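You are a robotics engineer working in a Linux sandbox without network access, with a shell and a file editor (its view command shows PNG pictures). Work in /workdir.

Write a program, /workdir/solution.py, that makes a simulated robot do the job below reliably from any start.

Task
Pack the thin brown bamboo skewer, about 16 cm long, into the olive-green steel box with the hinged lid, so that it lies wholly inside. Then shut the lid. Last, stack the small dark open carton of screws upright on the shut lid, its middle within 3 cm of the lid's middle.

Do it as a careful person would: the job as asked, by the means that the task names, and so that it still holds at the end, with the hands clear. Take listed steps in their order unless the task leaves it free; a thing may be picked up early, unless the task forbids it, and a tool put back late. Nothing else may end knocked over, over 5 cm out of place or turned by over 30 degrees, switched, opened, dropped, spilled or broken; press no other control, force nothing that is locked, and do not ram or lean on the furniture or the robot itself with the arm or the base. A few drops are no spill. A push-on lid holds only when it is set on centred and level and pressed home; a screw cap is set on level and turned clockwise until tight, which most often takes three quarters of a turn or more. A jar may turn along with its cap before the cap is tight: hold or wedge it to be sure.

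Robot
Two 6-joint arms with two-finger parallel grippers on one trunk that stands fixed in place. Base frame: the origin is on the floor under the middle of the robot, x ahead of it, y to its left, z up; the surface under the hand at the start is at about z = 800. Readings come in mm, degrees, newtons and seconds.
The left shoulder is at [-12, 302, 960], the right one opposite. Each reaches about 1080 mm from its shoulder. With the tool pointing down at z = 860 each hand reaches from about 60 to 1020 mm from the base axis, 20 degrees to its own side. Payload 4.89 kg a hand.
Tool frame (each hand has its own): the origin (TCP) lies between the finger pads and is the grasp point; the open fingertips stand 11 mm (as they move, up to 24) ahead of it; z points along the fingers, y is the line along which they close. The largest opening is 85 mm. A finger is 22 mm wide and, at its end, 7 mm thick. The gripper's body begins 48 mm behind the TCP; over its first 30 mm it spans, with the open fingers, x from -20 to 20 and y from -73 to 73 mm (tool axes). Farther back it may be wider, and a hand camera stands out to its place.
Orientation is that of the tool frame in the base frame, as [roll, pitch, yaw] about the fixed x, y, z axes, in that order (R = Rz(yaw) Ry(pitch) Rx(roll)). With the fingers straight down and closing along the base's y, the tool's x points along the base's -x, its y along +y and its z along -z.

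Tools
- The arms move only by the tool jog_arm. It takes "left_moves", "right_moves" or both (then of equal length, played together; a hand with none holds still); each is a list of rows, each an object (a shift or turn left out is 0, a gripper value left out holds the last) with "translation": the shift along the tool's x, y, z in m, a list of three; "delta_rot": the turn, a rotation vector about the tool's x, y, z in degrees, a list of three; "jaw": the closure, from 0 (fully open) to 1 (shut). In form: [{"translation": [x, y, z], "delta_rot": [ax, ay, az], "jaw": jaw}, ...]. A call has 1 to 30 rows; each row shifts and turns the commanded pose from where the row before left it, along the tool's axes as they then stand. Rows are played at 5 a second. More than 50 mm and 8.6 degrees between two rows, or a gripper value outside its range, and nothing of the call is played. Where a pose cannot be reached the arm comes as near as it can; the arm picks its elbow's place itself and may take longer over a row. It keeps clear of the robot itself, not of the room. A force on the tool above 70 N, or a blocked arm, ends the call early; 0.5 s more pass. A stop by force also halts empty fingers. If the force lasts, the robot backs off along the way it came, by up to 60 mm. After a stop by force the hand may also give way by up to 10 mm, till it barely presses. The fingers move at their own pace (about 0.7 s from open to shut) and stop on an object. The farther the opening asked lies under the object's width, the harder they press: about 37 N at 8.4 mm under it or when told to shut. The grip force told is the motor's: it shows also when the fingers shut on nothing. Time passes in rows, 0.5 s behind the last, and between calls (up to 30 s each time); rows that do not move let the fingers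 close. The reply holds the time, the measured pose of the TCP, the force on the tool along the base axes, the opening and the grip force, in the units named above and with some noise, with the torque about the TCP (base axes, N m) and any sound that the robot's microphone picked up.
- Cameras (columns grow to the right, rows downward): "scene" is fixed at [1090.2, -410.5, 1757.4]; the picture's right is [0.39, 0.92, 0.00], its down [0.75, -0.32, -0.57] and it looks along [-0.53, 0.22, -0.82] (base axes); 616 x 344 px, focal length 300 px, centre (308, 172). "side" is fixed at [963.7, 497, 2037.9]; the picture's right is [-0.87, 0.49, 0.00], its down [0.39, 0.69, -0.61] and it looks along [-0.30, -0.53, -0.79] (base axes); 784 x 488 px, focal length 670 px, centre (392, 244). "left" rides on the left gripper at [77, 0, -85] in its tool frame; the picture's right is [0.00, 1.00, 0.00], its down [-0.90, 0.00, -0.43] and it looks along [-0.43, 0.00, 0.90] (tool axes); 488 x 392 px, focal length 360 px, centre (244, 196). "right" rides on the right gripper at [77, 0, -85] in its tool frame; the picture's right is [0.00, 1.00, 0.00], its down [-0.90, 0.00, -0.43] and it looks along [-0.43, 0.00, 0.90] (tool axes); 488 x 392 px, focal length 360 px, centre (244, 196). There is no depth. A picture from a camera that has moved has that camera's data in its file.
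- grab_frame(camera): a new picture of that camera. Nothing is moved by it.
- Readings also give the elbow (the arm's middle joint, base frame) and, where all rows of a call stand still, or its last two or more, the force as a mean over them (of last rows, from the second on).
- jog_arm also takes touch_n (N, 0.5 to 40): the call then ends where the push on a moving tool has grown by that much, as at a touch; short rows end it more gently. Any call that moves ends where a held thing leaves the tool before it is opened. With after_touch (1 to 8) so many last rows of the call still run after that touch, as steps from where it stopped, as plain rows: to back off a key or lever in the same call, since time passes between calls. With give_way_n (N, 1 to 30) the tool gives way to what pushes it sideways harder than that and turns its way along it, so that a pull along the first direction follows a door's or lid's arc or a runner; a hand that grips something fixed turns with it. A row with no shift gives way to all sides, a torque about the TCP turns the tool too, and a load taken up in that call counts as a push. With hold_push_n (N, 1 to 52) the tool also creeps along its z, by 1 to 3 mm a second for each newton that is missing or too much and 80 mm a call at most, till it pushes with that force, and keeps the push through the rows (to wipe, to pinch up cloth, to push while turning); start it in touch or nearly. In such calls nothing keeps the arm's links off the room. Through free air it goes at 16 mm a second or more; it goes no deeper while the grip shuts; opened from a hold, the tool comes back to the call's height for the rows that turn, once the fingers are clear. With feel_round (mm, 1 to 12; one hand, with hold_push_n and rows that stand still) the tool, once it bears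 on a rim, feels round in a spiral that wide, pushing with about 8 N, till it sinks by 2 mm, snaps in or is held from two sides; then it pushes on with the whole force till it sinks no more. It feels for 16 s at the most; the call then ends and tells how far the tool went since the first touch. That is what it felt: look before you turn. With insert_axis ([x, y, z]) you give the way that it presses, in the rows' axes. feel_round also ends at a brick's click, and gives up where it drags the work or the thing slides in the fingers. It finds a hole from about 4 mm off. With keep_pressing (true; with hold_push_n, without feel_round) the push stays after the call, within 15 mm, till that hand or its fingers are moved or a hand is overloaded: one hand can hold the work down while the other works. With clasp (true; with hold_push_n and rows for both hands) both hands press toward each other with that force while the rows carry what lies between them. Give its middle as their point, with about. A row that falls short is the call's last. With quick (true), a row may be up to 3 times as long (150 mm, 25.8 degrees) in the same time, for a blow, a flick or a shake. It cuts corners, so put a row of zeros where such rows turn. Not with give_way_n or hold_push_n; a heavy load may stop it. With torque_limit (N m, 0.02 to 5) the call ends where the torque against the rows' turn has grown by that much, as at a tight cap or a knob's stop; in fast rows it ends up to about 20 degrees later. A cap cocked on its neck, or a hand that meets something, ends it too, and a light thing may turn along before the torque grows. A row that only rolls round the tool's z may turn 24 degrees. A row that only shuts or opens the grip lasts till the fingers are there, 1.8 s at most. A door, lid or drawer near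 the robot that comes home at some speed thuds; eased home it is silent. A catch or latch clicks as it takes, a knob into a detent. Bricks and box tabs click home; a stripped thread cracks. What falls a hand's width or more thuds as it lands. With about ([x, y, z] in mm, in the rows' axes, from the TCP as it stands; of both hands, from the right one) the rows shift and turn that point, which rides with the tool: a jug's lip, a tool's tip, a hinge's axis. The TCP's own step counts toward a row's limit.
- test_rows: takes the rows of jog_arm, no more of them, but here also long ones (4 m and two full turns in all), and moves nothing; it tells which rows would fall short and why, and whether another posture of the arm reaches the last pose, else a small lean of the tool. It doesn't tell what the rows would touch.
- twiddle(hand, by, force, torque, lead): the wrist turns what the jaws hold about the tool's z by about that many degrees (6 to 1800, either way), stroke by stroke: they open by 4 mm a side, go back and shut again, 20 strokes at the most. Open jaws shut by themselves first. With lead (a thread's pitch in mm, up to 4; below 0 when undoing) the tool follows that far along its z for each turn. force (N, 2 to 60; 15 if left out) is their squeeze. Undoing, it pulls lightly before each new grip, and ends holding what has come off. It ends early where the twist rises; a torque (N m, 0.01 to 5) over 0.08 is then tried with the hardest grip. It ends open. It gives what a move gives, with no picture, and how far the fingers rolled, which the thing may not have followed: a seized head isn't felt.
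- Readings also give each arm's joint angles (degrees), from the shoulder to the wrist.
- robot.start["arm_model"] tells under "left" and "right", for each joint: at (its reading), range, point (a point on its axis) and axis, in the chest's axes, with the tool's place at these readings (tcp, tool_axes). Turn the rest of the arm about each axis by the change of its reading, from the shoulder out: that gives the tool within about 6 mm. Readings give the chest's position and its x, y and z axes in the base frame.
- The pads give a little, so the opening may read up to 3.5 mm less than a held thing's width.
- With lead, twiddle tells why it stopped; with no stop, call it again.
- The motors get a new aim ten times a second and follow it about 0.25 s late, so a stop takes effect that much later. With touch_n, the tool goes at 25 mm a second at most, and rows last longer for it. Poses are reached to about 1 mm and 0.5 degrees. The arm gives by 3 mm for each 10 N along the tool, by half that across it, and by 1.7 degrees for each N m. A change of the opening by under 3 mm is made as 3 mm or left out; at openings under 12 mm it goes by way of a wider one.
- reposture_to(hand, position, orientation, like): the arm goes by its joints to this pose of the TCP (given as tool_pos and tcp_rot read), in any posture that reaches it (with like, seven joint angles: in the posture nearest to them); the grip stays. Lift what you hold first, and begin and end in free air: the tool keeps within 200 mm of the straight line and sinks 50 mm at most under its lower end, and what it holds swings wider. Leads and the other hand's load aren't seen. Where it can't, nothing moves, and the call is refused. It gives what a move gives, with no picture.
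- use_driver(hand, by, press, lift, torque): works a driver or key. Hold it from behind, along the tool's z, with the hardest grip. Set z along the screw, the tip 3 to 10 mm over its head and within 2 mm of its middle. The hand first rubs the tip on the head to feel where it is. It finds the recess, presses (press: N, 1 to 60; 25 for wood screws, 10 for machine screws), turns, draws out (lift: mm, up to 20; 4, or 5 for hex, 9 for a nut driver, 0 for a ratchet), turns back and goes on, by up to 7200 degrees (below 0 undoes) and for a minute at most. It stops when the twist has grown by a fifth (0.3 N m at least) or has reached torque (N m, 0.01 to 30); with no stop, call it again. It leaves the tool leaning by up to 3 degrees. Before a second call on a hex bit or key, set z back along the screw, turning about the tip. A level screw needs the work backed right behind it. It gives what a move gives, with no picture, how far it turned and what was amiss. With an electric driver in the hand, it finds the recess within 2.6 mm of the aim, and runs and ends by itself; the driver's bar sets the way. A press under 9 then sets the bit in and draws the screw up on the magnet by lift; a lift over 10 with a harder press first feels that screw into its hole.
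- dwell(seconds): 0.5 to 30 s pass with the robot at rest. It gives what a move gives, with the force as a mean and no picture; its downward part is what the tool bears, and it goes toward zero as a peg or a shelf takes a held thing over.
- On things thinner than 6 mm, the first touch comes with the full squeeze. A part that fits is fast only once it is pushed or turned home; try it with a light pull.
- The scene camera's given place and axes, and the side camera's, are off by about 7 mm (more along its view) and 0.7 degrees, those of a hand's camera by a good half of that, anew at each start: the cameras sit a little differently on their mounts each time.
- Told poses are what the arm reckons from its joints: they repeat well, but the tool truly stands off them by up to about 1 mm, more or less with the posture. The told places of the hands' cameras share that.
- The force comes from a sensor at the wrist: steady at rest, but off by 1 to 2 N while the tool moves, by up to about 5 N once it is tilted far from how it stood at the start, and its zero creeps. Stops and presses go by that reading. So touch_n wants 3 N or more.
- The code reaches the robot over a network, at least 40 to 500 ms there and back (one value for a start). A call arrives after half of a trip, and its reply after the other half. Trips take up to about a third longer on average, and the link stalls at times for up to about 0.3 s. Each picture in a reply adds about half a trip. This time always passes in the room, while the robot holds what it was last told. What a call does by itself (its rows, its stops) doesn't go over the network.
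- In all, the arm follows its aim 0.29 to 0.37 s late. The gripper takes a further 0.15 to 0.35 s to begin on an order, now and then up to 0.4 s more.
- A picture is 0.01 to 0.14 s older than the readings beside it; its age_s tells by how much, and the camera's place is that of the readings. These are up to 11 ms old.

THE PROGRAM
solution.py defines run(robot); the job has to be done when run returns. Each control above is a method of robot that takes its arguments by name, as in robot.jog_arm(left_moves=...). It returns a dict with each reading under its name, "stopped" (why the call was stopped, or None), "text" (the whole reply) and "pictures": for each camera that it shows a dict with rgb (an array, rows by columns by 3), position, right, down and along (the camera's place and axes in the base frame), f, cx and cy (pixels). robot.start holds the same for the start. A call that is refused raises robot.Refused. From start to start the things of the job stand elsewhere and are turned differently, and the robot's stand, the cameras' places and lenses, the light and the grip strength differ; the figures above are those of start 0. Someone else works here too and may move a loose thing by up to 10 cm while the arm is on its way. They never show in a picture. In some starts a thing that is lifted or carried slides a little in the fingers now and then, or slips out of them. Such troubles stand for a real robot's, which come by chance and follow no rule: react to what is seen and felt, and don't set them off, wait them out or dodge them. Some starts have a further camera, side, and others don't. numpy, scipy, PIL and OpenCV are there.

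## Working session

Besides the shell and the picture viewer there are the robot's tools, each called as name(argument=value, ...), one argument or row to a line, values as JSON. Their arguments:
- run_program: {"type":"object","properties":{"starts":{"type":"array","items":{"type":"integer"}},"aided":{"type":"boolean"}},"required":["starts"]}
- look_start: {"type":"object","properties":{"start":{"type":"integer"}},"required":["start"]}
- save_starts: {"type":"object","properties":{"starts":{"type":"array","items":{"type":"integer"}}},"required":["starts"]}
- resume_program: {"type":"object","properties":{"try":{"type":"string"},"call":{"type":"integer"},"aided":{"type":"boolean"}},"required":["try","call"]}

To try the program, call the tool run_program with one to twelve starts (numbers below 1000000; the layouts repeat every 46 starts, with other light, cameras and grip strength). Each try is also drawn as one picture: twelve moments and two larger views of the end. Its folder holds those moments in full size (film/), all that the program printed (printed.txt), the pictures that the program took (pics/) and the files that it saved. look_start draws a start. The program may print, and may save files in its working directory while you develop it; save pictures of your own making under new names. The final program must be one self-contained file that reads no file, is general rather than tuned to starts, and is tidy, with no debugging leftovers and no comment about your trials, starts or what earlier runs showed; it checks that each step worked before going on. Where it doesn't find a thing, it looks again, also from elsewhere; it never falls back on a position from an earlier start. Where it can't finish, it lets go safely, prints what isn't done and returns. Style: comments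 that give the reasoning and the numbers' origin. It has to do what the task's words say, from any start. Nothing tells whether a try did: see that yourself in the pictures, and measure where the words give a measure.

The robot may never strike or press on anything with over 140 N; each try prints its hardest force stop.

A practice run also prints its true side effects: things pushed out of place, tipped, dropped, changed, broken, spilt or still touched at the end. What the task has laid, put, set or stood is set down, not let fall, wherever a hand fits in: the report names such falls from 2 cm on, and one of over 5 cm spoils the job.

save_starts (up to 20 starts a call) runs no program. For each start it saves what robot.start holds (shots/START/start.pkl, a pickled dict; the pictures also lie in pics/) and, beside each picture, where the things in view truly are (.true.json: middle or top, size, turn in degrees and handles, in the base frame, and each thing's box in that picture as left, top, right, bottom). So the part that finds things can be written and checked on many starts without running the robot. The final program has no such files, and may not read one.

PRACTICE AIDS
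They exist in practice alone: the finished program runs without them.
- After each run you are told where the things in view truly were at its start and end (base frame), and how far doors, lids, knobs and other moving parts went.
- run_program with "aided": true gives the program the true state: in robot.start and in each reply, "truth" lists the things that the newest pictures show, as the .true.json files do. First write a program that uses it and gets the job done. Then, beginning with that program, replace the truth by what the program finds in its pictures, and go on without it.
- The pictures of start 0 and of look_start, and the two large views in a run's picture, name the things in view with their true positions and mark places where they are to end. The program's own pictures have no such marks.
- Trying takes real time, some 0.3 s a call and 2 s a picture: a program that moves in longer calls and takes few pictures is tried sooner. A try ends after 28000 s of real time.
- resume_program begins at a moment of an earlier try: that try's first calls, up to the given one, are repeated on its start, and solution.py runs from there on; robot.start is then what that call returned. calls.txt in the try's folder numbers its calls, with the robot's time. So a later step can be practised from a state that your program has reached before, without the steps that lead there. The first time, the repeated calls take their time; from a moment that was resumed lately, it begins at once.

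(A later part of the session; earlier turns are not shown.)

run_program(
  starts=[41964,42011,42058,42105,42152,42199,42246,42293,42340,42387,42434,42481],
  aided=false,
)

```text
start 41964: the program ran to its end; ended at 146 s after 66 calls; force stops 0; side effects: none; picture: runs/045_start41964/film.png
truly, at the start (base frame, mm): long bamboo skewer middle [846.0, -134.0, 802.0], turned -51.0 degrees; steel battery box middle [491.0, 32.0, 842.0], turned -179.0 degrees; battery box lid middle [492.0, -51.0, 949.0], turned to 105.0 degrees (shut 0.0, open 105.0); box of wood screws middle [446.0, -270.0, 826.0], turned -90.0 degrees; flight battery middle [635.0, 200.0, 814.0], turned -90.0 degrees; red lead of the blue battery middle [646.0, 124.0, 804.0]; blue battery plug middle [635.0, 71.0, 804.0], turned 0.0 degrees; black lead of the blue battery middle [656.0, 125.0, 803.0]; front left propeller middle [809.0, 107.0, 835.0], turned -90.0 degrees; flight camera middle [818.0, 207.0, 842.0], turned to 17.0 degrees (shut 0.0, open 50.0); arming switch middle [629.0, 420.0, 840.0], slid to 0.0 (shut 0.0, open 10.0); pitch stick middle [673.0, 417.0, 851.0], turned to 0.0 degrees (shut -26.0, open 26.0); front left motor middle [809.0, 107.0, 827.0], turned to -0.0 degrees (shut 0.0, open 360.0); printed servo horn middle [747.0, -206.0, 803.0], turned 180.0 degrees
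truly, at the end (base frame, mm): long bamboo skewer middle [491.0, 35.0, 806.0], turned 2.0 degrees; steel battery box middle [491.0, 34.0, 842.0], turned -178.0 degrees; battery box lid middle [490.0, 36.0, 890.0], turned to -0.0 degrees (shut 0.0, open 105.0); box of wood screws middle [488.0, 17.0, 917.0], turned 2.0 degrees; anticlockwise spare propeller middle [380.0, -560.0, 803.0], turned -96.0 degrees; clockwise spare propeller middle [440.0, -560.0, 803.0], turned -78.0 degrees; flight battery middle [540.0, -560.0, 814.0], turned -90.0 degrees; marker pen middle [380.0, 760.0, 809.0], turned -80.0 degrees; stubby screwdriver middle [510.0, 720.0, 816.0], turned -110.0 degrees
truly, parts that move: battery box lid turns from 0 (shut) to 105 (open) degrees: 105 at the start, 0 to 105 on the way, -0 at the end; flight camera turns from 0 (shut) to 50 (open) degrees: 17 at the start, 17 to 17 on the way, 17 at the end; arming switch slides from 0 (shut) to 10 (open) mm: 0 at the start, 0 to 0 on the way, 0 at the end; pitch stick turns from -26 (shut) to 26 (open) degrees: 0 at the start, 0 to 0 on the way, 0 at the end; front left motor turns from 0 (shut) to 360 (open) degrees: -0 at the start, -0 to -0 on the way, -0 at the end; rear left motor turns from 0 (shut) to 360 (open) degrees: 0 at the start, 0 to 0 on the way, 0 at the end
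Done: the skewer is packed, the lid shut and the carton stacked on it.

start 42011: the program ran to its end; ended at 153 s after 68 calls; force stops 0; side effects: none; picture: runs/045_start42011/film.png
truly, at the start (base frame, mm): long bamboo skewer middle [896.0, -84.0, 802.0], turned -51.0 degrees; steel battery box middle [507.0, 412.0, 842.0], turned -90.0 degrees; battery box lid middle [590.0, 413.0, 949.0], turned to 105.0 degrees (shut 0.0, open 105.0); box of wood screws middle [596.0, -146.0, 826.0], turned -90.0 degrees
truly, at the end (base frame, mm): long bamboo skewer middle [510.0, 416.0, 806.0], turned -89.0 degrees; steel battery box middle [508.0, 413.0, 842.0], turned -90.0 degrees; battery box lid middle [506.0, 413.0, 890.0], turned to -0.0 degrees (shut 0.0, open 105.0); box of wood screws middle [526.0, 411.0, 917.0], turned 90.0 degrees; anticlockwise spare propeller middle [430.0, -510.0, 803.0], turned -96.0 degrees; clockwise spare propeller middle [490.0, -510.0, 803.0], turned -78.0 degrees
truly, parts that move: battery box lid turns from 0 (shut) to 105 (open) degrees: 105 at the start, -0 to 105 on the way, -0 at the end; arming switch slides from 0 (shut) to 10 (open) mm: 0 at the start, 0 to 0 on the way, 0 at the end; pitch stick turns from -26 (shut) to 26 (open) degrees: 0 at the start, 0 to 0 on the way, 0 at the end; beeper switch slides from 0 (shut) to 10 (open) mm: 0 at the start, 0 to 0 on the way, 0 at the end; throttle stick turns from -26 (shut) to 26 (open) degrees: -26 at the start, -26 to -26 on the way, -26 at the end; radio power switch slides from 0 (shut) to 10 (open) mm: 0 at the start, 0 to 0 on the way, 0 at the end; front left motor turns from 0 (shut) to 360 (open) degrees: -0 at the start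, -0 to -0 on the way, -0 at the end; rear left motor turns from 0 (shut) to 360 (open) degrees: 0 at the start, 0 to 0 on the way, 0 at the end
Done: the skewer is packed, the lid shut and the carton stacked on it.

start 42058: the program ran to its end; ended at 262 s after 113 calls; force stops 0; side effects: none; picture: runs/045_start42058/film.png
truly, at the start (base frame, mm): long bamboo skewer middle [846.0, -84.0, 802.0], turned -51.0 degrees; steel battery box middle [499.0, 196.0, 842.0], turned 121.0 degrees; battery box lid middle [428.0, 153.0, 949.0], turned to 105.0 degrees (shut 0.0, open 105.0); box of wood screws middle [441.0, -302.0, 826.0], turned -90.0 degrees
truly, at the end (base frame, mm): long bamboo skewer middle [498.0, 195.0, 806.0], turned -60.0 degrees; steel battery box middle [498.0, 197.0, 842.0], turned 121.0 degrees; battery box lid middle [500.0, 198.0, 890.0], turned to -0.0 degrees (shut 0.0, open 105.0); box of wood screws middle [482.0, 191.0, 917.0], turned -59.0 degrees; anticlockwise spare propeller middle [380.0, -510.0, 803.0], turned -96.0 degrees; clockwise spare propeller middle [440.0, -510.0, 803.0], turned -78.0 degrees; purple battery plug middle [540.0, -638.0, 804.0], turned 0.0 degrees
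truly, parts that move: battery box lid turns from 0 (shut) to 105 (open) degrees: 105 at the start, -0 to 105 on the way, -0 at the end; arming switch slides from 0 (shut) to 10 (open) mm: 0 at the start, 0 to 0 on the way, 0 at the end; pitch stick turns from -26 (shut) to 26 (open) degrees: 0 at the start, 0 to 0 on the way, 0 at the end; flight camera turns from 0 (shut) to 50 (open) degrees: 17 at the start, 17 to 17 on the way, 17 at the end; front left motor turns from 0 (shut) to 360 (open) degrees: -0 at the start, -0 to -0 on the way, -0 at the end; rear left motor turns from 0 (shut) to 360 (open) degrees: 0 at the start, 0 to 0 on the way, 0 at the end; radio power switch slides from 0 (shut) to 10 (open) mm: 0 at the start, 0 to 0 on the way, 0 at the end; beeper switch slides from 0 (shut) to 10 (open) mm: 0 at the start, 0 to 0 on the way, 0 at the end
Setback: the carton was not found.
Done: the skewer is packed, the lid shut and the carton stacked on it.

start 42105: the program ran to its end; ended at 218 s after 89 calls; force stops 0; side effects: none; picture: runs/045_start42105/film.png
truly, at the start (base frame, mm): long bamboo skewer middle [946.0, -34.0, 802.0], turned -51.0 degrees; steel battery box middle [509.0, 4.0, 842.0], turned -11.0 degrees; battery box lid middle [524.0, 86.0, 949.0], turned to 105.0 degrees (shut 0.0, open 105.0); box of wood screws middle [670.0, -139.0, 826.0], turned -90.0 degrees
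truly, at the end (base frame, mm): long bamboo skewer middle [511.0, 5.0, 806.0], turned 171.0 degrees; steel battery box middle [510.0, 4.0, 842.0], turned -10.0 degrees; battery box lid middle [510.0, 2.0, 890.0], turned to -0.0 degrees (shut 0.0, open 105.0); box of wood screws middle [517.0, 23.0, 917.0], turned 170.0 degrees
truly, parts that move: battery box lid turns from 0 (shut) to 105 (open) degrees: 105 at the start, -0 to 105 on the way, -0 at the end; front left motor turns from 0 (shut) to 360 (open) degrees: -0 at the start, -0 to -0 on the way, -0 at the end; rear left motor turns from 0 (shut) to 360 (open) degrees: 0 at the start, 0 to 0 on the way, 0 at the end; flight camera turns from 0 (shut) to 50 (open) degrees: 17 at the start, 17 to 17 on the way, 17 at the end
Done: the skewer is packed, the lid shut and the carton stacked on it.

start 42152: the program ran to its end; ended at 131 s after 65 calls; force stops 0; side effects: none; picture: runs/045_start42152/film.png
truly, at the start (base frame, mm): long bamboo skewer middle [846.0, -34.0, 802.0], turned -51.0 degrees; steel battery box middle [471.0, 19.0, 842.0], turned 93.0 degrees; battery box lid middle [388.0, 15.0, 949.0], turned to 105.0 degrees (shut 0.0, open 105.0); box of wood screws middle [435.0, -193.0, 826.0], turned -90.0 degrees; flight battery middle [540.0, -460.0, 814.0], turned -90.0 degrees; printed servo horn middle [747.0, -106.0, 803.0], turned 180.0 degrees
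truly, at the end (base frame, mm): long bamboo skewer middle [473.0, 16.0, 806.0], turned -87.0 degrees; steel battery box middle [472.0, 17.0, 842.0], turned 93.0 degrees; battery box lid middle [474.0, 17.0, 890.0], turned to -0.0 degrees (shut 0.0, open 105.0); box of wood screws middle [455.0, 19.0, 917.0], turned -87.0 degrees; purple battery plug middle [540.0, -589.0, 804.0], turned 0.0 degrees
truly, parts that move: battery box lid turns from 0 (shut) to 105 (open) degrees: 105 at the start, -0 to 105 on the way, -0 at the end; front left motor turns from 0 (shut) to 360 (open) degrees: -0 at the start, -0 to -0 on the way, -0 at the end; rear left motor turns from 0 (shut) to 360 (open) degrees: 0 at the start, 0 to 0 on the way, 0 at the end; flight camera turns from 0 (shut) to 50 (open) degrees: 17 at the start, 17 to 17 on the way, 17 at the end
Done: the skewer is packed, the lid shut and the carton stacked on it.

start 42199: the program ran to its end; ended at 262 s after 116 calls; force stops 0; side effects: none; picture: runs/045_start42199/film.png
truly, at the start (base frame, mm): long bamboo skewer middle [896.0, -84.0, 802.0], turned -51.0 degrees; steel battery box middle [437.0, 85.0, 842.0], turned -85.0 degrees; battery box lid middle [520.0, 92.0, 949.0], turned to 105.0 degrees (shut 0.0, open 105.0); box of wood screws middle [464.0, -100.0, 826.0], turned -90.0 degrees; flight battery middle [685.0, 250.0, 814.0], turned -90.0 degrees; arming switch middle [679.0, 470.0, 840.0], slid to 0.0 (shut 0.0, open 10.0); pitch stick middle [723.0, 467.0, 851.0], turned to 0.0 degrees (shut -26.0, open 26.0); red lead of the blue battery middle [696.0, 175.0, 804.0]; black lead of the blue battery middle [706.0, 175.0, 803.0]; blue battery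 plug middle [685.0, 122.0, 804.0], turned 0.0 degrees; radio power switch middle [727.0, 515.0, 840.0], slid to 0.0 (shut 0.0, open 10.0); radio transmitter middle [719.0, 510.0, 818.0], turned -90.0 degrees; beeper switch middle [679.0, 560.0, 840.0], slid to 0.0 (shut 0.0, open 10.0); throttle stick middle [714.0, 553.0, 849.0], turned to -26.0 degrees (shut -26.0, open 26.0); flight camera middle [868.0, 257.0, 842.0], turned to 17.0 degrees (shut 0.0, open 50.0)
truly, at the end (base frame, mm): long bamboo skewer middle [437.0, 86.0, 806.0], turned -85.0 degrees; steel battery box middle [437.0, 85.0, 842.0], turned -85.0 degrees; battery box lid middle [435.0, 85.0, 890.0], turned to -0.0 degrees (shut 0.0, open 105.0); box of wood screws middle [453.0, 85.0, 917.0], turned 95.0 degrees; anticlockwise spare propeller middle [430.0, -510.0, 803.0], turned -96.0 degrees; clockwise spare propeller middle [490.0, -510.0, 803.0], turned -78.0 degrees
truly, parts that move: battery box lid turns from 0 (shut) to 105 (open) degrees: 105 at the start, -0 to 105 on the way, -0 at the end; arming switch slides from 0 (shut) to 10 (open) mm: 0 at the start, 0 to 0 on the way, 0 at the end; pitch stick turns from -26 (shut) to 26 (open) degrees: 0 at the start, 0 to 0 on the way, 0 at the end; radio power switch slides from 0 (shut) to 10 (open) mm: 0 at the start, 0 to 0 on the way, 0 at the end; beeper switch slides from 0 (shut) to 10 (open) mm: 0 at the start, 0 to 0 on the way, 0 at the end; throttle stick turns from -26 (shut) to 26 (open) degrees: -26 at the start, -26 to -26 on the way, -26 at the end; flight camera turns from 0 (shut) to 50 (open) degrees: 17 at the start, 17 to 17 on the way, 17 at the end; front left motor turns from 0 (shut) to 360 (open) degrees: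 -0 at the start, -0 to -0 on the way, -0 at the end
Setback: what the hand held has slipped out.
Setback: what the hand held has slipped out.
Setback: what the hand held has slipped out.
Done: the skewer is packed, the lid shut and the carton stacked on it.

start 42246: the program ran to its end; ended at 146 s after 66 calls; force stops 0; side effects: none; picture: runs/045_start42246/film.png
truly, at the start (base frame, mm): long bamboo skewer middle [846.0, -84.0, 802.0], turned -51.0 degrees; steel battery box middle [423.0, 328.0, 842.0], turned -134.0 degrees; battery box lid middle [482.0, 270.0, 949.0], turned to 105.0 degrees (shut 0.0, open 105.0); box of wood screws middle [503.0, -346.0, 826.0], turned -90.0 degrees; arming switch middle [629.0, 470.0, 840.0], slid to 0.0 (shut 0.0, open 10.0); beeper switch middle [629.0, 560.0, 840.0], slid to 0.0 (shut 0.0, open 10.0); pitch stick middle [673.0, 467.0, 851.0], turned to 0.0 degrees (shut -26.0, open 26.0); throttle stick middle [664.0, 553.0, 849.0], turned to -26.0 degrees (shut -26.0, open 26.0); radio power switch middle [677.0, 515.0, 840.0], slid to 0.0 (shut 0.0, open 10.0); radio transmitter middle [669.0, 510.0, 818.0], turned -90.0 degrees
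truly, at the end (base frame, mm): long bamboo skewer middle [424.0, 328.0, 806.0], turned 45.0 degrees; steel battery box middle [422.0, 328.0, 842.0], turned -134.0 degrees; battery box lid middle [421.0, 330.0, 890.0], turned to -0.0 degrees (shut 0.0, open 105.0); box of wood screws middle [434.0, 314.0, 917.0], turned 45.0 degrees; anticlockwise spare propeller middle [380.0, -510.0, 803.0], turned -96.0 degrees; clockwise spare propeller middle [440.0, -510.0, 803.0], turned -78.0 degrees; purple battery plug middle [540.0, -639.0, 804.0], turned 0.0 degrees
truly, parts that move: battery box lid turns from 0 (shut) to 105 (open) degrees: 105 at the start, -0 to 105 on the way, -0 at the end; arming switch slides from 0 (shut) to 10 (open) mm: 0 at the start, 0 to 0 on the way, 0 at the end; beeper switch slides from 0 (shut) to 10 (open) mm: 0 at the start, 0 to 0 on the way, 0 at the end; pitch stick turns from -26 (shut) to 26 (open) degrees: 0 at the start, 0 to 0 on the way, 0 at the end; throttle stick turns from -26 (shut) to 26 (open) degrees: -26 at the start, -26 to -26 on the way, -26 at the end; radio power switch slides from 0 (shut) to 10 (open) mm: 0 at the start, 0 to 0 on the way, 0 at the end; front left motor turns from 0 (shut) to 360 (open) degrees: -0 at the start, -0 to -0 on the way, -0 at the end; rear left motor turns from 0 (shut) to 360 (open) degrees: 0 at the start, 0 to 0 on the way, 0 at the end
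Done: the skewer is packed, the lid shut and the carton stacked on it.

start 42293: the program ran to its end; ended at 163 s after 65 calls; force stops 0; side effects: none; picture: runs/045_start42293/film.png
truly, at the start (base frame, mm): long bamboo skewer middle [946.0, -134.0, 802.0], turned -51.0 degrees; steel battery box middle [533.0, 334.0, 842.0], turned 66.0 degrees; battery box lid middle [457.0, 367.0, 949.0], turned to 105.0 degrees (shut 0.0, open 105.0); box of wood screws middle [628.0, 42.0, 826.0], turned -90.0 degrees
truly, at the end (base frame, mm): long bamboo skewer middle [535.0, 333.0, 806.0], turned 67.0 degrees; steel battery box middle [536.0, 335.0, 842.0], turned 67.0 degrees; battery box lid middle [538.0, 334.0, 890.0], turned to -0.0 degrees (shut 0.0, open 105.0); box of wood screws middle [521.0, 343.0, 917.0], turned -113.0 degrees; anticlockwise spare propeller middle [480.0, -560.0, 803.0], turned -96.0 degrees; marker pen middle [480.0, 760.0, 809.0], turned -80.0 degrees; clockwise spare propeller middle [540.0, -560.0, 803.0], turned -78.0 degrees
truly, parts that move: battery box lid turns from 0 (shut) to 105 (open) degrees: 105 at the start, -0 to 105 on the way, -0 at the end; arming switch slides from 0 (shut) to 10 (open) mm: 0 at the start, 0 to 0 on the way, 0 at the end; pitch stick turns from -26 (shut) to 26 (open) degrees: 0 at the start, 0 to 0 on the way, 0 at the end; beeper switch slides from 0 (shut) to 10 (open) mm: 0 at the start, 0 to 0 on the way, 0 at the end; radio power switch slides from 0 (shut) to 10 (open) mm: 0 at the start, 0 to 0 on the way, 0 at the end; throttle stick turns from -26 (shut) to 26 (open) degrees: -26 at the start, -26 to -26 on the way, -26 at the end; front left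 motor turns from 0 (shut) to 360 (open) degrees: -0 at the start, -0 to -0 on the way, -0 at the end; flight camera turns from 0 (shut) to 50 (open) degrees: 17 at the start, 17 to 17 on the way, 17 at the end
Done: the skewer is packed, the lid shut and the carton stacked on it.

start 42340: the program ran to its end; ended at 212 s after 87 calls; force stops 0; side effects: none; picture: runs/045_start42340/film.png
truly, at the start (base frame, mm): long bamboo skewer middle [946.0, -84.0, 802.0], turned -51.0 degrees; steel battery box middle [635.0, -91.0, 842.0], turned -118.0 degrees; battery box lid middle [709.0, -130.0, 949.0], turned to 105.0 degrees (shut 0.0, open 105.0); box of wood screws middle [631.0, -304.0, 826.0], turned -90.0 degrees; clockwise spare propeller middle [540.0, -510.0, 803.0], turned -78.0 degrees; flight battery middle [640.0, -510.0, 814.0], turned -90.0 degrees; anticlockwise spare propeller middle [480.0, -510.0, 803.0], turned -96.0 degrees; flight battery middle [740.0, -510.0, 814.0], turned -90.0 degrees; red lead of the purple battery middle [651.0, -586.0, 804.0]; black lead of the purple battery middle [661.0, -585.0, 803.0]
truly, at the end (base frame, mm): long bamboo skewer middle [634.0, -94.0, 806.0], turned 64.0 degrees; steel battery box middle [632.0, -93.0, 842.0], turned -116.0 degrees; battery box lid middle [630.0, -92.0, 890.0], turned to -0.0 degrees (shut 0.0, open 105.0); box of wood screws middle [646.0, -100.0, 917.0], turned 63.0 degrees
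truly, parts that move: battery box lid turns from 0 (shut) to 105 (open) degrees: 105 at the start, -0 to 105 on the way, -0 at the end; front left motor turns from 0 (shut) to 360 (open) degrees: -0 at the start, -0 to -0 on the way, -0 at the end; rear left motor turns from 0 (shut) to 360 (open) degrees: 0 at the start, 0 to 0 on the way, 0 at the end; flight camera turns from 0 (shut) to 50 (open) degrees: 17 at the start, 17 to 17 on the way, 17 at the end; pitch stick turns from -26 (shut) to 26 (open) degrees: 0 at the start, 0 to 0 on the way, 0 at the end
Done: the skewer is packed, the lid shut and the carton stacked on it.

start 42387: the program ran to its end; ended at 181 s after 86 calls; force stops 0; side effects: none; picture: runs/045_start42387/film.png
truly, at the start (base frame, mm): long bamboo skewer middle [946.0, -34.0, 802.0], turned -51.0 degrees; steel battery box middle [569.0, 176.0, 842.0], turned 88.0 degrees; battery box lid middle [486.0, 179.0, 949.0], turned to 105.0 degrees (shut 0.0, open 105.0); box of wood screws middle [515.0, -263.0, 826.0], turned -90.0 degrees
truly, at the end (base frame, mm): long bamboo skewer middle [568.0, 174.0, 806.0], turned 89.0 degrees; steel battery box middle [568.0, 177.0, 842.0], turned 89.0 degrees; battery box lid middle [571.0, 177.0, 890.0], turned to -0.0 degrees (shut 0.0, open 105.0); box of wood screws middle [550.0, 181.0, 917.0], turned -92.0 degrees
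truly, parts that move: battery box lid turns from 0 (shut) to 105 (open) degrees: 105 at the start, -0 to 105 on the way, -0 at the end; front left motor turns from 0 (shut) to 360 (open) degrees: -0 at the start, -0 to -0 on the way, -0 at the end; rear left motor turns from 0 (shut) to 360 (open) degrees: 0 at the start, 0 to 0 on the way, 0 at the end; pitch stick turns from -26 (shut) to 26 (open) degrees: 0 at the start, 0 to 0 on the way, 0 at the end; flight camera turns from 0 (shut) to 50 (open) degrees: 17 at the start, 17 to 17 on the way, 17 at the end; front right motor turns from 0 (shut) to 360 (open) degrees: -0 at the start, -0 to -0 on the way, -0 at the end
Done: the skewer is packed, the lid shut and the carton stacked on it.

start 42434: the program ran to its end; ended at 137 s after 63 calls; force stops 0; side effects: none; picture: runs/045_start42434/film.png
truly, at the start (base frame, mm): long bamboo skewer middle [896.0, -34.0, 802.0], turned -51.0 degrees; steel battery box middle [491.0, 230.0, 842.0], turned -74.0 degrees; battery box lid middle [571.0, 252.0, 949.0], turned to 105.0 degrees (shut 0.0, open 105.0); box of wood screws middle [491.0, -143.0, 826.0], turned -90.0 degrees
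truly, at the end (base frame, mm): long bamboo skewer middle [489.0, 228.0, 806.0], turned 107.0 degrees; steel battery box middle [489.0, 229.0, 842.0], turned -73.0 degrees; battery box lid middle [486.0, 229.0, 890.0], turned to -0.0 degrees (shut 0.0, open 105.0); box of wood screws middle [505.0, 233.0, 917.0], turned 107.0 degrees
truly, parts that move: battery box lid turns from 0 (shut) to 105 (open) degrees: 105 at the start, -0 to 105 on the way, -0 at the end; front left motor turns from 0 (shut) to 360 (open) degrees: -0 at the start, -0 to -0 on the way, -0 at the end; rear left motor turns from 0 (shut) to 360 (open) degrees: 0 at the start, 0 to 0 on the way, 0 at the end; flight camera turns from 0 (shut) to 50 (open) degrees: 17 at the start, 17 to 17 on the way, 17 at the end; arming switch slides from 0 (shut) to 10 (open) mm: 0 at the start, 0 to 0 on the way, 0 at the end; pitch stick turns from -26 (shut) to 26 (open) degrees: 0 at the start, 0 to 0 on the way, 0 at the end; quadcopter battery connector turns from -10 (shut) to 60 (open) degrees: -0 at the start, -0 to -0 on the way, -0 at the end
Done: the skewer is packed, the lid shut and the carton stacked on it.

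start 42481: the program ran to its end; ended at 169 s after 68 calls; force stops 0; side effects: none; picture: runs/045_start42481/film.png
truly, at the start (base frame, mm): long bamboo skewer middle [896.0, -134.0, 802.0], turned -51.0 degrees; steel battery box middle [486.0, 340.0, 842.0], turned 14.0 degrees; battery box lid middle [465.0, 420.0, 949.0], turned to 105.0 degrees (shut 0.0, open 105.0); box of wood screws middle [451.0, -102.0, 826.0], turned -90.0 degrees; blue battery plug middle [685.0, 72.0, 804.0], turned 0.0 degrees; red lead of the blue battery middle [696.0, 125.0, 804.0]; black lead of the blue battery middle [706.0, 125.0, 803.0]; flight battery middle [685.0, 200.0, 814.0], turned -90.0 degrees
truly, at the end (base frame, mm): long bamboo skewer middle [486.0, 341.0, 806.0], turned 15.0 degrees; steel battery box middle [486.0, 340.0, 842.0], turned 14.0 degrees; battery box lid middle [486.0, 338.0, 890.0], turned to -0.0 degrees (shut 0.0, open 105.0); box of wood screws middle [480.0, 356.0, 917.0], turned 14.0 degrees; anticlockwise spare propeller middle [430.0, -560.0, 803.0], turned -96.0 degrees; clockwise spare propeller middle [490.0, -560.0, 803.0], turned -78.0 degrees; marker pen middle [430.0, 760.0, 809.0], turned -80.0 degrees
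truly, parts that move: battery box lid turns from 0 (shut) to 105 (open) degrees: 105 at the start, -0 to 105 on the way, -0 at the end; arming switch slides from 0 (shut) to 10 (open) mm: 0 at the start, 0 to 0 on the way, 0 at the end; pitch stick turns from -26 (shut) to 26 (open) degrees: 0 at the start, 0 to 0 on the way, 0 at the end; beeper switch slides from 0 (shut) to 10 (open) mm: 0 at the start, 0 to 0 on the way, 0 at the end; throttle stick turns from -26 (shut) to 26 (open) degrees: -26 at the start, -26 to -26 on the way, -26 at the end; radio power switch slides from 0 (shut) to 10 (open) mm: 0 at the start, 0 to 0 on the way, 0 at the end; front left motor turns from 0 (shut) to 360 (open) degrees: -0 at the start, -0 to -0 on the way, -0 at the end; flight camera turns from 0 (shut) to 50 (open) degrees: 17 at the start, 17 to 17 on the way, 17 at the end
Done: the skewer is packed, the lid shut and the carton stacked on it.
```

```bash
cd /workdir && cmp solution.py dev/final_v2.py && echo same && wc -l solution.py && ls
```

```text
same
1413 solution.py
dev
out
pics
runs
shots
solution.py
start0
```

```bash
cd /workdir && cat solution.py | sed -n 1,520p
```

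```text
"""Pack the bamboo skewer into the olive steel box, shut the lid, stack the carton of screws on it.

Units are mm, degrees and newtons, in the robot's base frame unless said otherwise.
The file goes from geometry over seeing, arm model and planning to the job itself.
"""
import itertools
from typing import NamedTuple

import cv2
import numpy as np
from scipy.spatial.distance import cdist
from scipy.spatial.transform import Rotation

# ----------------------------------------------------------------------------- shapes
X, Y, Z = np.eye(3)
TABLE_Z = 800.0            # given to within a little; every set-down ends by touch
REACH = ((250, 1100), (-750, 750))   # x and y range of the bench that the arms can serve

# Measured sizes of the things. Where they stand is always found in the pictures.
SKEWER_LENGTH, SKEWER_RADIUS = 154.0, 2.0

# Box frame: origin on the table under its middle, x along it, y toward the hinge.
BOX_HALF = np.array([100.0, 60.0, 42.5])
BOX_WALL, BOX_FLOOR = 3.0, 4.0
HINGE = np.array([0.0, 63.0, 86.0])
# Lid frame: origin on the hinge, the box's axes when shut. Open, it rests 105 degrees up.
LID_OPEN = 105.0
LID_MIDDLE, LID_HALF = np.array([0.0, -63.0, 2.5]), np.array([102.0, 62.0, 2.5])
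LID_TOP = 91.0             # height of the shut lid's face over the table
OPEN_HEIGHT = 210.0        # of the open lid's edge
BAR = np.array([0.0, -103.0, 32.5])   # middle of the handle's bar
BAR_HALF_LENGTH, BAR_RADIUS = 48.0, 4.0

# The carton is widest half way up; above that it tapers to a pale cut rim.
CARTON_HALF = np.array([56.0, 36.0, 26.0])
RIM_HALF = np.array([47.0, 28.0])
RIM = np.array([(x * RIM_HALF[0], y * RIM_HALF[1], 55.0) for x in (-1, 1) for y in (-1, 1)])
RIM_CONTRAST = 0.11        # of the bench's light: about 0.27 for the rim, under 0.1 for a dark gadget's face

# From the robot's description.
FULL_OPENING = 85.0
PAD_HALF_WIDTH, PAD_THICKNESS = 11.0, 7.0
CAMERA_AT, CAMERA_TILT = np.array([77.0, 0.0, -85.0]), 25.5     # the hand's camera in the tool frame

CLUTTER_Z = TABLE_Z + 110  # other loose things on the bench stay under this
LOOKOUT_X = 760.0          # farther out, lamps and the like may hang over the bench
TRAVEL_STEP = 36.0         # mm a row, that is 180 mm a second
TRAVEL_MARGIN = 25.0       # covers the errors of the arm model (6 mm) and of seeing, and cut corners
RISE = 145.0               # lifts a thing from the bench over the clutter
TRIES = 20                 # for each of the three steps; a slippery thing may take many
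SELF_MARGIN = 15.0         # the controller keeps an arm about this far from itself and the trunk,
ARM_MARGIN = 65.0          # and this far from the other arm


def tip_length(opening):
    """How far the fingertips stand ahead of the TCP: they swing on 57 mm links, 11 to 24.6 mm."""
    return np.sqrt(57.15 ** 2 - (opening / 2 - 5.2) ** 2) - 32.3


# ----------------------------------------------------------------------------- geometry
def unit(v):
    return np.asarray(v, float) / np.linalg.norm(v)


def flat_distance(a, b):
    return np.linalg.norm((a - b)[:2])


def rot(axis, degrees):
    x, y, z = axis
    k = np.array([[0, -z, y], [z, 0, -x], [-y, x, 0]])
    a = np.radians(degrees)
    return np.eye(3) + np.sin(a) * k + (1 - np.cos(a)) * k @ k


def turn_between(a, b):
    """Rotation vector in degrees, about a's own axes, that turns a into b."""
    return Rotation.from_matrix(a.T @ b).as_rotvec(degrees=True)


def pointing_down(heading):
    """Tool axes with the fingers straight down and the tool's x (camera side) along heading."""
    x = unit([heading[0], heading[1], 0.0])
    return np.column_stack([x, np.cross(x, Z), -Z])


class Pose(NamedTuple):
    p: np.ndarray
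    R: np.ndarray

    @classmethod
    def upright(cls, x, y, z, yaw):
        return cls(np.array([x, y, z], float), rot(Z, yaw))

    @property
    def yaw(self):
        return np.degrees(np.arctan2(self.R[1, 0], self.R[0, 0]))

    def at(self, local):
        return np.asarray(local, float) @ self.R.T + self.p

    def local(self, points):
        return (np.asarray(points, float) - self.p) @ self.R

    def __matmul__(self, other):
        return Pose(self.at(other.p), self.R @ other.R)

    @property
    def inverse(self):
        return Pose(-self.p @ self.R, self.R.T)

    def turned(self, axis, degrees):
        return Pose(self.p, self.R @ rot(axis, degrees))

    def shifted(self, by):
        return Pose(self.p + by, self.R)

    def headed(self, yaw):
        """The same place and lean, turned about the vertical to this yaw."""
        return Pose(self.p, rot(Z, yaw - self.yaw) @ self.R)

    def toward(self, other, t):
        turn = Rotation.from_rotvec(turn_between(self.R, other.R) * t, degrees=True)
        return Pose(self.p + (other.p - self.p) * t, self.R @ turn.as_matrix())


def lattice(*axes):
    return np.array(list(itertools.product(*axes)), float)


def corners(middle, half):
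    return middle + lattice((-1, 1), (-1, 1), (-1, 1)) * half


def both_ways(pose):
    return [pose, pose.turned(Z, 180)]


def lid_frame(box, angle):
    return Pose(box.at(HINGE), box.R @ rot(X, -angle))


def spun(points, yaws):
    """The points turned about z by each of the yaws: an array yaws x points x 3."""
    return np.stack([points @ rot(Z, yaw).T for yaw in yaws])


# ----------------------------------------------------------------------------- seeing
def ramp(value, zero, one):
    return np.clip((value - zero) / (one - zero), 0, 1)


def bench_white(rgb):
    """Colour of the white bench in this picture: the brighter half of its nearly grey pixels."""
    px = rgb[::4, ::4].reshape(-1, 3) + 1.0
    warmth, light = px[:, 0] / px[:, 2], px[:, 1] / np.percentile(px[:, 1], 97)
    # The camera's cast may be as strong as a colour, so grey is what the least warm bright things
    # show. The wooden floor is 1.6 times as warm as that.
    grey = px[(warmth < 1.25 * np.percentile(warmth[light > 0.6], 15)) & (light > 0.3)]
    return np.median(grey[grey.mean(1) >= np.median(grey.mean(1))], axis=0)


class View:
    """One picture with its camera, and maps of the colours that matter."""

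    def __init__(self, picture, shift=np.zeros(3), blockers=()):
        """shift corrects the camera's place; blockers are convex solids in front of the lens."""
        self.camera = Pose(np.asarray(picture["position"], float) + shift,
                           np.column_stack([picture[k] for k in ("right", "down", "along")]))
        self.f, self.centre = picture["f"], np.array([picture["cx"], picture["cy"]]) - 0.5
        rgb = cv2.GaussianBlur(np.asarray(picture["rgb"], np.float32), (0, 0), 0.7)
        # Dividing by the bench's white takes out exposure and colour cast.
        rgb = ((rgb + 4) / (bench_white(rgb) + 4)).astype(np.float32)
        self.light = np.ascontiguousarray(rgb[..., 1])
        red, blue = np.log(rgb[..., 0] / self.light), np.log(rgb[..., 2] / self.light)
        # In log ratios to green, (red, blue) is about (-0.04, -0.25) for the olive paint,
        # (0.25, -0.4) for bamboo and the wooden floor, and (0, 0) for all grey things.
        self.olive = (ramp(blue, -0.04, -0.14) * ramp(red, 0.12, 0.05) * ramp(red, -0.22, -0.14)
                      * ramp(self.light, 0.9, 0.75))
        # In deep shadow, as on the box's inner walls, the ratios are mere grain.
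        self.brown = np.clip(np.minimum(red, -0.8 * blue), 0, 0.3) * ramp(self.light, 0.06, 0.16)
        self.dark = ramp(self.light, 0.8, 0.5)
        self.grey = ramp(np.hypot(red, blue), 0.2, 0.1)
        # Shadows on the bench are soft; bright steel is as grey, but it has edges.
        smooth = cv2.morphologyEx(self.light, cv2.MORPH_GRADIENT, np.ones((5, 5))) < 0.15
        self.bench = self.grey * smooth * (self.light > 0.55)
        self.free = np.ones(self.light.shape, np.float32)
        for solid in blockers:
            self.mask(solid)

    def mask(self, solid):
        cv2.fillConvexPoly(self.free, cv2.convexHull(np.int32(self.project(solid))), 0)

    def project(self, points):
        c = self.camera.local(points)
        return self.centre + self.f * c[..., :2] / np.maximum(c[..., 2:], 1.0)

    def pixels(self, image, uv):
        """Bilinear values of image at the pixel places uv; 0 outside the picture."""
        flat = np.clip(uv, -10, 10000).reshape(-1, 2).astype(np.float32)
        rows = np.resize(flat, (len(flat) // 1000 + 1, 1000, 2))    # remap wants a 2-d block
        values = cv2.remap(np.float32(image), rows, None, cv2.INTER_LINEAR)
        return values.ravel()[:len(flat)].reshape(uv.shape[:-1])

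    def sample(self, image, points):
        return self.pixels(image, self.project(points))

    def sees(self, points):
        return self.sample(self.free, points) > 0.99

    def bare(self, points):
        """Whether all the points show as white bench, if need be in shadow."""
        return self.sample(self.free * self.bench, points).min() > 0.6


def outline(view, solids):
    """Points on the visible silhouette of the convex solids, and its outward picture normals."""
    flat = [view.project(s).astype(np.float32) for s in solids]
    hulls = [cv2.convexHull(uv, returnPoints=False).ravel() for uv in flat]
    points, normals = [np.zeros((0, 3))], [np.zeros((0, 2))]
    for k, (solid, uv, hull) in enumerate(zip(solids, flat, hulls)):
        others = [flat[m][hulls[m]] for m in range(len(solids)) if m != k]
        for i, j in zip(hull, np.roll(hull, -1)):
            count = min(int(np.linalg.norm(uv[j] - uv[i]) / 5), 60)      # a point in 5 pixels
            if count < 2:
                continue
            normal = unit([uv[j, 1] - uv[i, 1], uv[i, 0] - uv[j, 0]])
            normal *= np.sign(normal @ (uv[i] - uv.mean(0)))
            edge = np.linspace(solid[i], solid[j], count + 2)[1:-1]
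            beyond = view.project(edge) + 3 * normal
            keep = view.pixels(view.free, beyond) * view.pixels(view.free, beyond - 6 * normal) > 0.99
            for other in others:
                keep &= [cv2.pointPolygonTest(other, tuple(b), False) < 0 for b in beyond]
            points.append(edge[keep])
            normals.append(np.tile(normal, (keep.sum(), 1)))
    return np.vstack(points), np.vstack(normals)


def step_edge(view, image):
    """Edge measure: how much higher image is just inside the outline than just outside it."""
    return lambda uv, normals, gap: view.pixels(image, uv - gap * normals) - view.pixels(image, uv + gap * normals)


def rim_edge(view):
    """Edge measure: how much lighter it is on the outline, which may be a thin line, than inside it."""
    def measure(uv, normals, gap):
        line = np.max([view.pixels(view.light, uv + k * (gap - 1) * normals) for k in (-1, -0.5, 0, 0.5, 1)], axis=0)
        return line - view.pixels(view.light, uv - (1.3 * gap + 2) * normals)
    return measure


def contrast(view, edge, points, normals, gap):
    """The edge measure at each point of an outline, taken gap pixels wide; 0 where it is hidden."""
    uv = view.project(points)
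    seen = view.pixels(view.free, uv + gap * normals) * view.pixels(view.free, uv - gap * normals)
    return seen * edge(uv, normals, gap)


def fit_outline(view, edge, shape, pose, span, enough):
    """Slide and turn an upright thing by up to about span till its outline lies on edges.

    shape(pose) gives its convex solids; a contrast over enough counts no more. Returns the pose,
    and the contrast and place in the thing's frame of each point of the outline.
    """
    step = span / 4
    per_mm = view.f / max(view.camera.local(np.vstack(shape(pose)))[:, 2].mean(), 50.0)
    for reach in (4, 2, 2, 2, 2, 2):
        points, normals = outline(view, shape(pose))
        if len(points) < 12:
            return pose, np.zeros(0), np.zeros((0, 3))
        gap = np.clip(0.8 * step * per_mm, 1.2, 8)       # wide enough to bridge a step of the search
        ticks = np.arange(-reach, reach + 1) * step
        yaws = np.degrees(ticks / np.linalg.norm((points - pose.p)[:, :2], axis=1).max())
        shifts = lattice(ticks, ticks, [0])
        moved = spun(points - pose.p, yaws)[:, None] + (pose.p + shifts)[None, :, None]
        # Each direction of edge gets about the same say, or one long edge would outvote two short ones.
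        weights = 1 / (8 + ((normals @ normals.T) ** 4).sum(1))
        score = np.clip(contrast(view, edge, moved, normals, gap), -0.1, enough) @ weights
        i, j = np.unravel_index(score.argmax(), score.shape)
        pose = Pose(pose.p + shifts[j], rot(Z, yaws[i]) @ pose.R)
        step /= 2
    points, normals = outline(view, shape(pose))
    return pose, contrast(view, edge, points, normals, 1 + 1.6 * per_mm), pose.local(points)


def finger_solids(tool, opening):
    """All that the two fingers may hide from the hand's camera, with 4 mm to spare."""
    inner, tip = opening / 2 - 4, tip_length(opening) + 4
    pad = lattice((-PAD_HALF_WIDTH - 4, PAD_HALF_WIDTH + 4), (inner, inner + PAD_THICKNESS + 12), (tip - 25, tip))
    finger = np.vstack([pad, lattice((-20, 20), (inner - 12, 75), (-45,))])
    return [tool.at(finger * [1, sign, 1]) for sign in (-1, 1)]


def camera_shift(picture, tool, opening):
    """Error of the hand camera's told place, in tool axes, from where the open finger pads show.

    The mount is off by some 4 mm, as much as the play of the grasps. Returns the shift and the
    share of the pads' outline that was found.
    """
    view = View(picture)
    # Three edges of each pad stand out against the background: across the tip, along the tip and
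    # down the far side. The tip is rounded, so it shows about 2 mm short.
    half, tip = opening / 2, tip_length(opening) - 2
    edges = [((9.5, half + 1.5, tip), (9.5, half + 5.5, tip), 10), ((7, half, tip), (-7, half, tip), 10),
             ((-PAD_HALF_WIDTH, half, tip - 3), (-PAD_HALF_WIDTH, half, tip - 26), 14)]
    points, normals = [], []
    for (a, b, count), mirror in itertools.product(edges, ([1, -1, 1], [1, 1, 1])):
        points.append(tool.at(np.linspace(a, b, count) * mirror))
        (u0, v0), (u1, v1) = view.project(points[-1][[0, -1]])
        normals.append(np.tile(unit([v1 - v0, u0 - u1]) * np.sign(b[1] - a[1] or -1) * mirror[1], (count, 1)))
    points, normals = np.vstack(points), np.vstack(normals)
    edge, shift = step_edge(view, -view.light), np.zeros(3)
    # While the steps are coarse, any clear edge counts in full; the last ones climb to its steepest place.
    for step, reach, enough in ((1.5, 7, 0.25), (0.7, 2, 0.25), (0.35, 3, 1.0), (0.17, 3, 1.0)):
        ticks = np.arange(-reach, reach + 1) * step
        shifts = shift + lattice(ticks, ticks, ticks)
        found = contrast(view, edge, points - (shifts @ tool.R.T)[:, None], normals, 1 + 2 * step)
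        best = np.clip(found, -0.1, enough).mean(1).argmax()
        shift = shifts[best]
    return shift, np.mean(found[best] > 0.1)


def agreed(views, image_of, points):
    """Mean of image_of(view) at the points over the views that show them; 0 where none does."""
    seen = sum(v.sees(points).astype(float) for v in views)
    return sum(v.sample(image_of(v) * v.free, points) for v in views) / np.maximum(seen, 1)


def best_places(score_at, seeds, yaws, apart, least):
    """Up to four distinct poses that score_at(places, yaw) rates over least, best first."""
    score = np.array([score_at(seeds, yaw) for yaw in yaws]) if len(seeds) else np.zeros(0)
    found = []
    while len(found) < 4 and score.size and score.max() > least:
        i, j = np.unravel_index(score.argmax(), score.shape)
        found.append(Pose.upright(*seeds[j], yaws[i]))
        alike = np.cos(np.radians(yaws - yaws[i])) > np.cos(np.radians(apart[1]))
        score[np.outer(alike, np.linalg.norm(seeds - seeds[j], axis=1) < apart[0])] = 0
    return found


def bench_grid(step, z):
    return lattice(np.arange(*REACH[0], step), np.arange(*REACH[1], step), [z])


def box_solids(box, angle):
    return [box.at(corners(Z * BOX_HALF[2], BOX_HALF)),
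            lid_frame(box, angle).at(corners(LID_MIDDLE, LID_HALF))]


def guess_box(views, angle):
    """Rough poses of the box, best first: where its body and lid would be olive in all views."""
    body = lattice((-92, -46, 0, 46, 92), (-52, 0, 52), (8, 45, 80))
    plate = LID_MIDDLE + lattice((-92, -46, 0, 46, 92), (-52, -20, 20, 50), (0,))
    model = np.vstack([body, lid_frame(Pose(np.zeros(3), np.eye(3)), angle).at(plate)])
    grid = bench_grid(10, TABLE_Z)
    core = agreed(views, lambda v: v.olive, grid[:, None] + lattice((-25, 25), (-25, 25), (30, 60))).mean(1)
    seeds = grid[core > max(0.25, 0.6 * core.max())]

    def score_at(places, yaw):
        return agreed(views, lambda v: v.olive, places[:, None] + model @ rot(Z, yaw).T).mean(1)

    return best_places(score_at, seeds, np.arange(0, 360, 6), (150, 60), 0.3)


class BoxFit(NamedTuple):
    pose: Pose
    lid_angle: float
    support: float      # the share of the outline that shows as an edge, at the ends or the sides if less there


def fit_box(view, box, angle, span):
    """Fit the box, known to about span and with its lid at angle, to a near view."""
    # Olive parts it from the floor; darkness from the bench where glare washes the colour out.
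    edge = step_edge(view, 0.6 * view.olive + 0.8 * np.clip(1 - view.light, 0, 0.7))
    box, found, local = fit_outline(view, edge, lambda pose: box_solids(pose, angle), box, span, 0.5)
    # Ends and sides count apart: the sides alone would fit a box that was slid lengthwise.
    ends = np.abs(local[:, 0]) > BOX_HALF[0] - 0.1
    shares = [ramp(found[part], 0.06, 0.2).mean() for part, least in ((ends, 20), (~ends, 8)) if part.sum() >= least]
    return BoxFit(box, angle, min(shares) if len(found) >= 30 else 0.0)


def lid_stands(view, box):
    """Whether it is olive where an open lid would jut out past the shut box, on either long side."""
    shut = cv2.convexHull(np.float32(view.project(np.vstack(box_solids(box, 0)))))
    for way in both_ways(box):
        plate = lid_frame(way, LID_OPEN).at(LID_MIDDLE + lattice(np.arange(-95, 96, 10), np.arange(-55, 56, 10), [0]))
        beyond = view.sees(plate) & [cv2.pointPolygonTest(shut, tuple(uv), True) < -4 for uv in view.project(plate)]
        if beyond.any() and view.sample(view.olive, plate[beyond]).mean() > 0.3:
            return True
    return False


def fit_box_and_lid(view, box):
    """Fits for a box that is known only roughly, and whose lid may be open or shut."""
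    wide, shut = (fit_box(view, box, angle, 24) for angle in (LID_OPEN, 0.0))
    # The body of the open box has nearly the outline of the shut one, so that alone proves nothing.
    fits = [wide] if lid_stands(view, shut.pose) else [wide, shut]
    if 0.25 < wide.support < 0.85:
        # Near upright the hinge's friction holds the lid, so it needn't be at its stop.
        others = (fit_box(view, box, angle, 24) for angle in LID_OPEN - np.arange(4, 17, 4))
        fits += [fit for fit in others if fit.support > wide.support + 0.15]
    return fits


def guess_carton(views, z=TABLE_Z):
    """Rough poses of dark grey things of the carton's size with bare bench round them, best first."""
    inside = lattice((-42, -14, 14, 42), (-22, 0, 22), (10, 40))
    around = np.vstack([lattice((-45, -15, 15, 45), (-50, 50), (0,)), lattice((-70, 70), (-25, 0, 25), (0,))])
    grid = bench_grid(8, z)
    core = agreed(views, lambda v: v.dark * v.grey, grid[:, None] + lattice((-12, 12), (-12, 12), (10, 40)))
    seeds = grid[core.mean(1) > 0.55]

    def score_at(places, yaw):
        turned = rot(Z, yaw).T
        full = agreed(views, lambda v: v.dark * v.grey, places[:, None] + inside @ turned).mean(1)
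        # The thing itself hides the bench behind it, so one view that shows it bare is enough.
        bare = np.max([v.sample(1 - v.dark * v.grey, places[:, None] + around @ turned) for v in views], axis=0)
        return full * bare.mean(1) ** 2

    return best_places(score_at, seeds, np.arange(0, 180, 15), (70, 180), 0.3)


def fit_carton(view, carton, span):
    """The carton's pose from its pale rim round the dark inside, and the contrast of the rim's faintest side."""
    carton, found, local = fit_outline(view, rim_edge(view), lambda pose: [pose.at(RIM)], carton, span, 0.35)
    across, contrasts, border = np.arange(-8, 3.1, 0.5), [], []
    for quarter in range(4):
        turn, (out, length) = rot(Z, 90 * quarter), np.roll(RIM_HALF, quarter)
        strip = lattice(out + across, np.linspace(-0.85, 0.85, 30) * length, [RIM[0, 2]])
        strip = carton.at(strip @ turn.T).reshape(len(across), -1, 3)
        seen, sharp = view.sees(strip).all(0), found[local @ turn[:, 0] > out - 0.1] > 0.08
        if seen.mean() < 0.5 or sharp.sum() <= 0.3 * len(sharp):
            return carton, 0.0
        light = view.sample(view.light, strip[:, seen])
        # Each side of the rim is one straight line, so it outlasts a median along it; chance edges don't.
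        profile = np.median(light, axis=1)
        contrasts.append(profile[across >= -3].max() - profile[across <= -4].mean())
        border.extend(light[(across >= -5) & (across <= -3)].ravel())
    # Just inside the rim it is dark all round, under half the bench's light. Ragged dark things have
    # edges everywhere too, but the bench shows through them.
    return carton, min(contrasts) if np.percentile(border, 90) < 0.62 else 0.0


class Stick(NamedTuple):
    """A straight brown stretch: its two ends, and for each whether it was seen to end there."""
    ends: np.ndarray
    closed: tuple

    @property
    def length(self):
        return np.linalg.norm(self.ends[1] - self.ends[0])

    def misfit(self):
        """How unlike the whole skewer it is, in mm. The point tapers out of sight, by 8 mm as a rule."""
        return abs(self.length - (SKEWER_LENGTH - 8)) + 16 * self.closed.count(False)

    @property
    def middle(self):
        return self.ends.mean(0)

    @property
    def direction(self):
        return unit(self.ends[1] - self.ends[0])

    @property
    def pose(self):
        """Its frame on the bench."""
        return Pose.upright(*self.middle[:2], TABLE_Z, np.degrees(np.arctan2(*self.direction[1::-1])))


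def trace_stick(view, start, direction):
    """Follow a thin, level brown line that passes near start."""
    along, across = np.arange(-200.0, 201.0), np.arange(-6, 6.1, 0.5)
    for _ in range(3):
        sideways = np.cross(Z, direction)
        strip = start + along[:, None, None] * direction + across[:, None] * sideways
        brown = view.sample(view.brown, strip)
        flank = np.maximum(brown[:, :3].mean(1), brown[:, -3:].mean(1))
        ridge = np.maximum(brown - flank[:, None], 0)
        seen = view.sees(strip[:, 8:17]).all(1)
        height = ridge[:, 6:19].max(1) * seen
        level = np.percentile(height[np.abs(along) < 25], 75)
        if level < 0.04:
            return None
        # Glare may break the line for a few mm; longer gaps end it.
        on = cv2.morphologyEx(np.uint8(height > 0.35 * level)[:, None], cv2.MORPH_CLOSE, np.ones((9, 1))).ravel()
        runs = np.split(np.flatnonzero(on), np.flatnonzero(np.diff(np.flatnonzero(on)) > 1) + 1)
        run = max(runs, key=lambda r: np.sum(np.abs(along[r]) < 40))
        if len(run) < 25:
            return None
        weight = ridge[run] ** 2
        offset = weight @ across / (weight.sum(1) + 1e-9)
        slope, intercept = np.polyfit(along[run], offset, 1, w=height[run] + 1e-6)
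        ends = np.array([start + s * direction + (intercept + slope * s) * sideways for s in along[run[[0, -1]]]])
        start, direction = ends.mean(0), unit(ends[1] - ends[0])
    if np.percentile(np.abs(offset - intercept - slope * along[run]), 85) > 1.2:
        return None                                        # bent like a wire
    if np.median(flank[run]) > 0.1:
        return None                                        # a joint or grain of the wooden floor
    closed = (bool(seen[max(run[0] - 6, 0)]), bool(seen[min(run[-1] + 6, len(along) - 1)]))
    return Stick(ends, closed)


def find_sticks(view, z, centre, radius):
    """Thin straight brown lines at height z within radius of centre, the skewer's length first."""
    ticks = np.arange(-radius, radius, 1.5)
    plane = np.stack(np.broadcast_arrays(centre[0] + ticks[:, None], centre[1] + ticks, z), -1)
    brown = view.sample(view.brown * view.free, plane)
    # A top-hat 13 mm wide keeps thin lines and drops wide brown things such as the floor.
    thin = cv2.morphologyEx(brown, cv2.MORPH_TOPHAT, cv2.getStructuringElement(cv2.MORPH_ELLIPSE, (9, 9)))
    count, labels, stats, _ = cv2.connectedComponentsWithStats(np.uint8(thin > 0.05))
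    sticks = []
    for k in range(1, count):
        if np.hypot(*stats[k, 2:4]) * 1.5 < 30:
            continue
        points = plane[labels == k]
        direction = np.linalg.svd(points - points.mean(0), full_matrices=False)[2][0]
        stick = trace_stick(view, points.mean(0), direction)
        if stick and 50 < stick.length < SKEWER_LENGTH + 20:
            sticks.append(stick)
```

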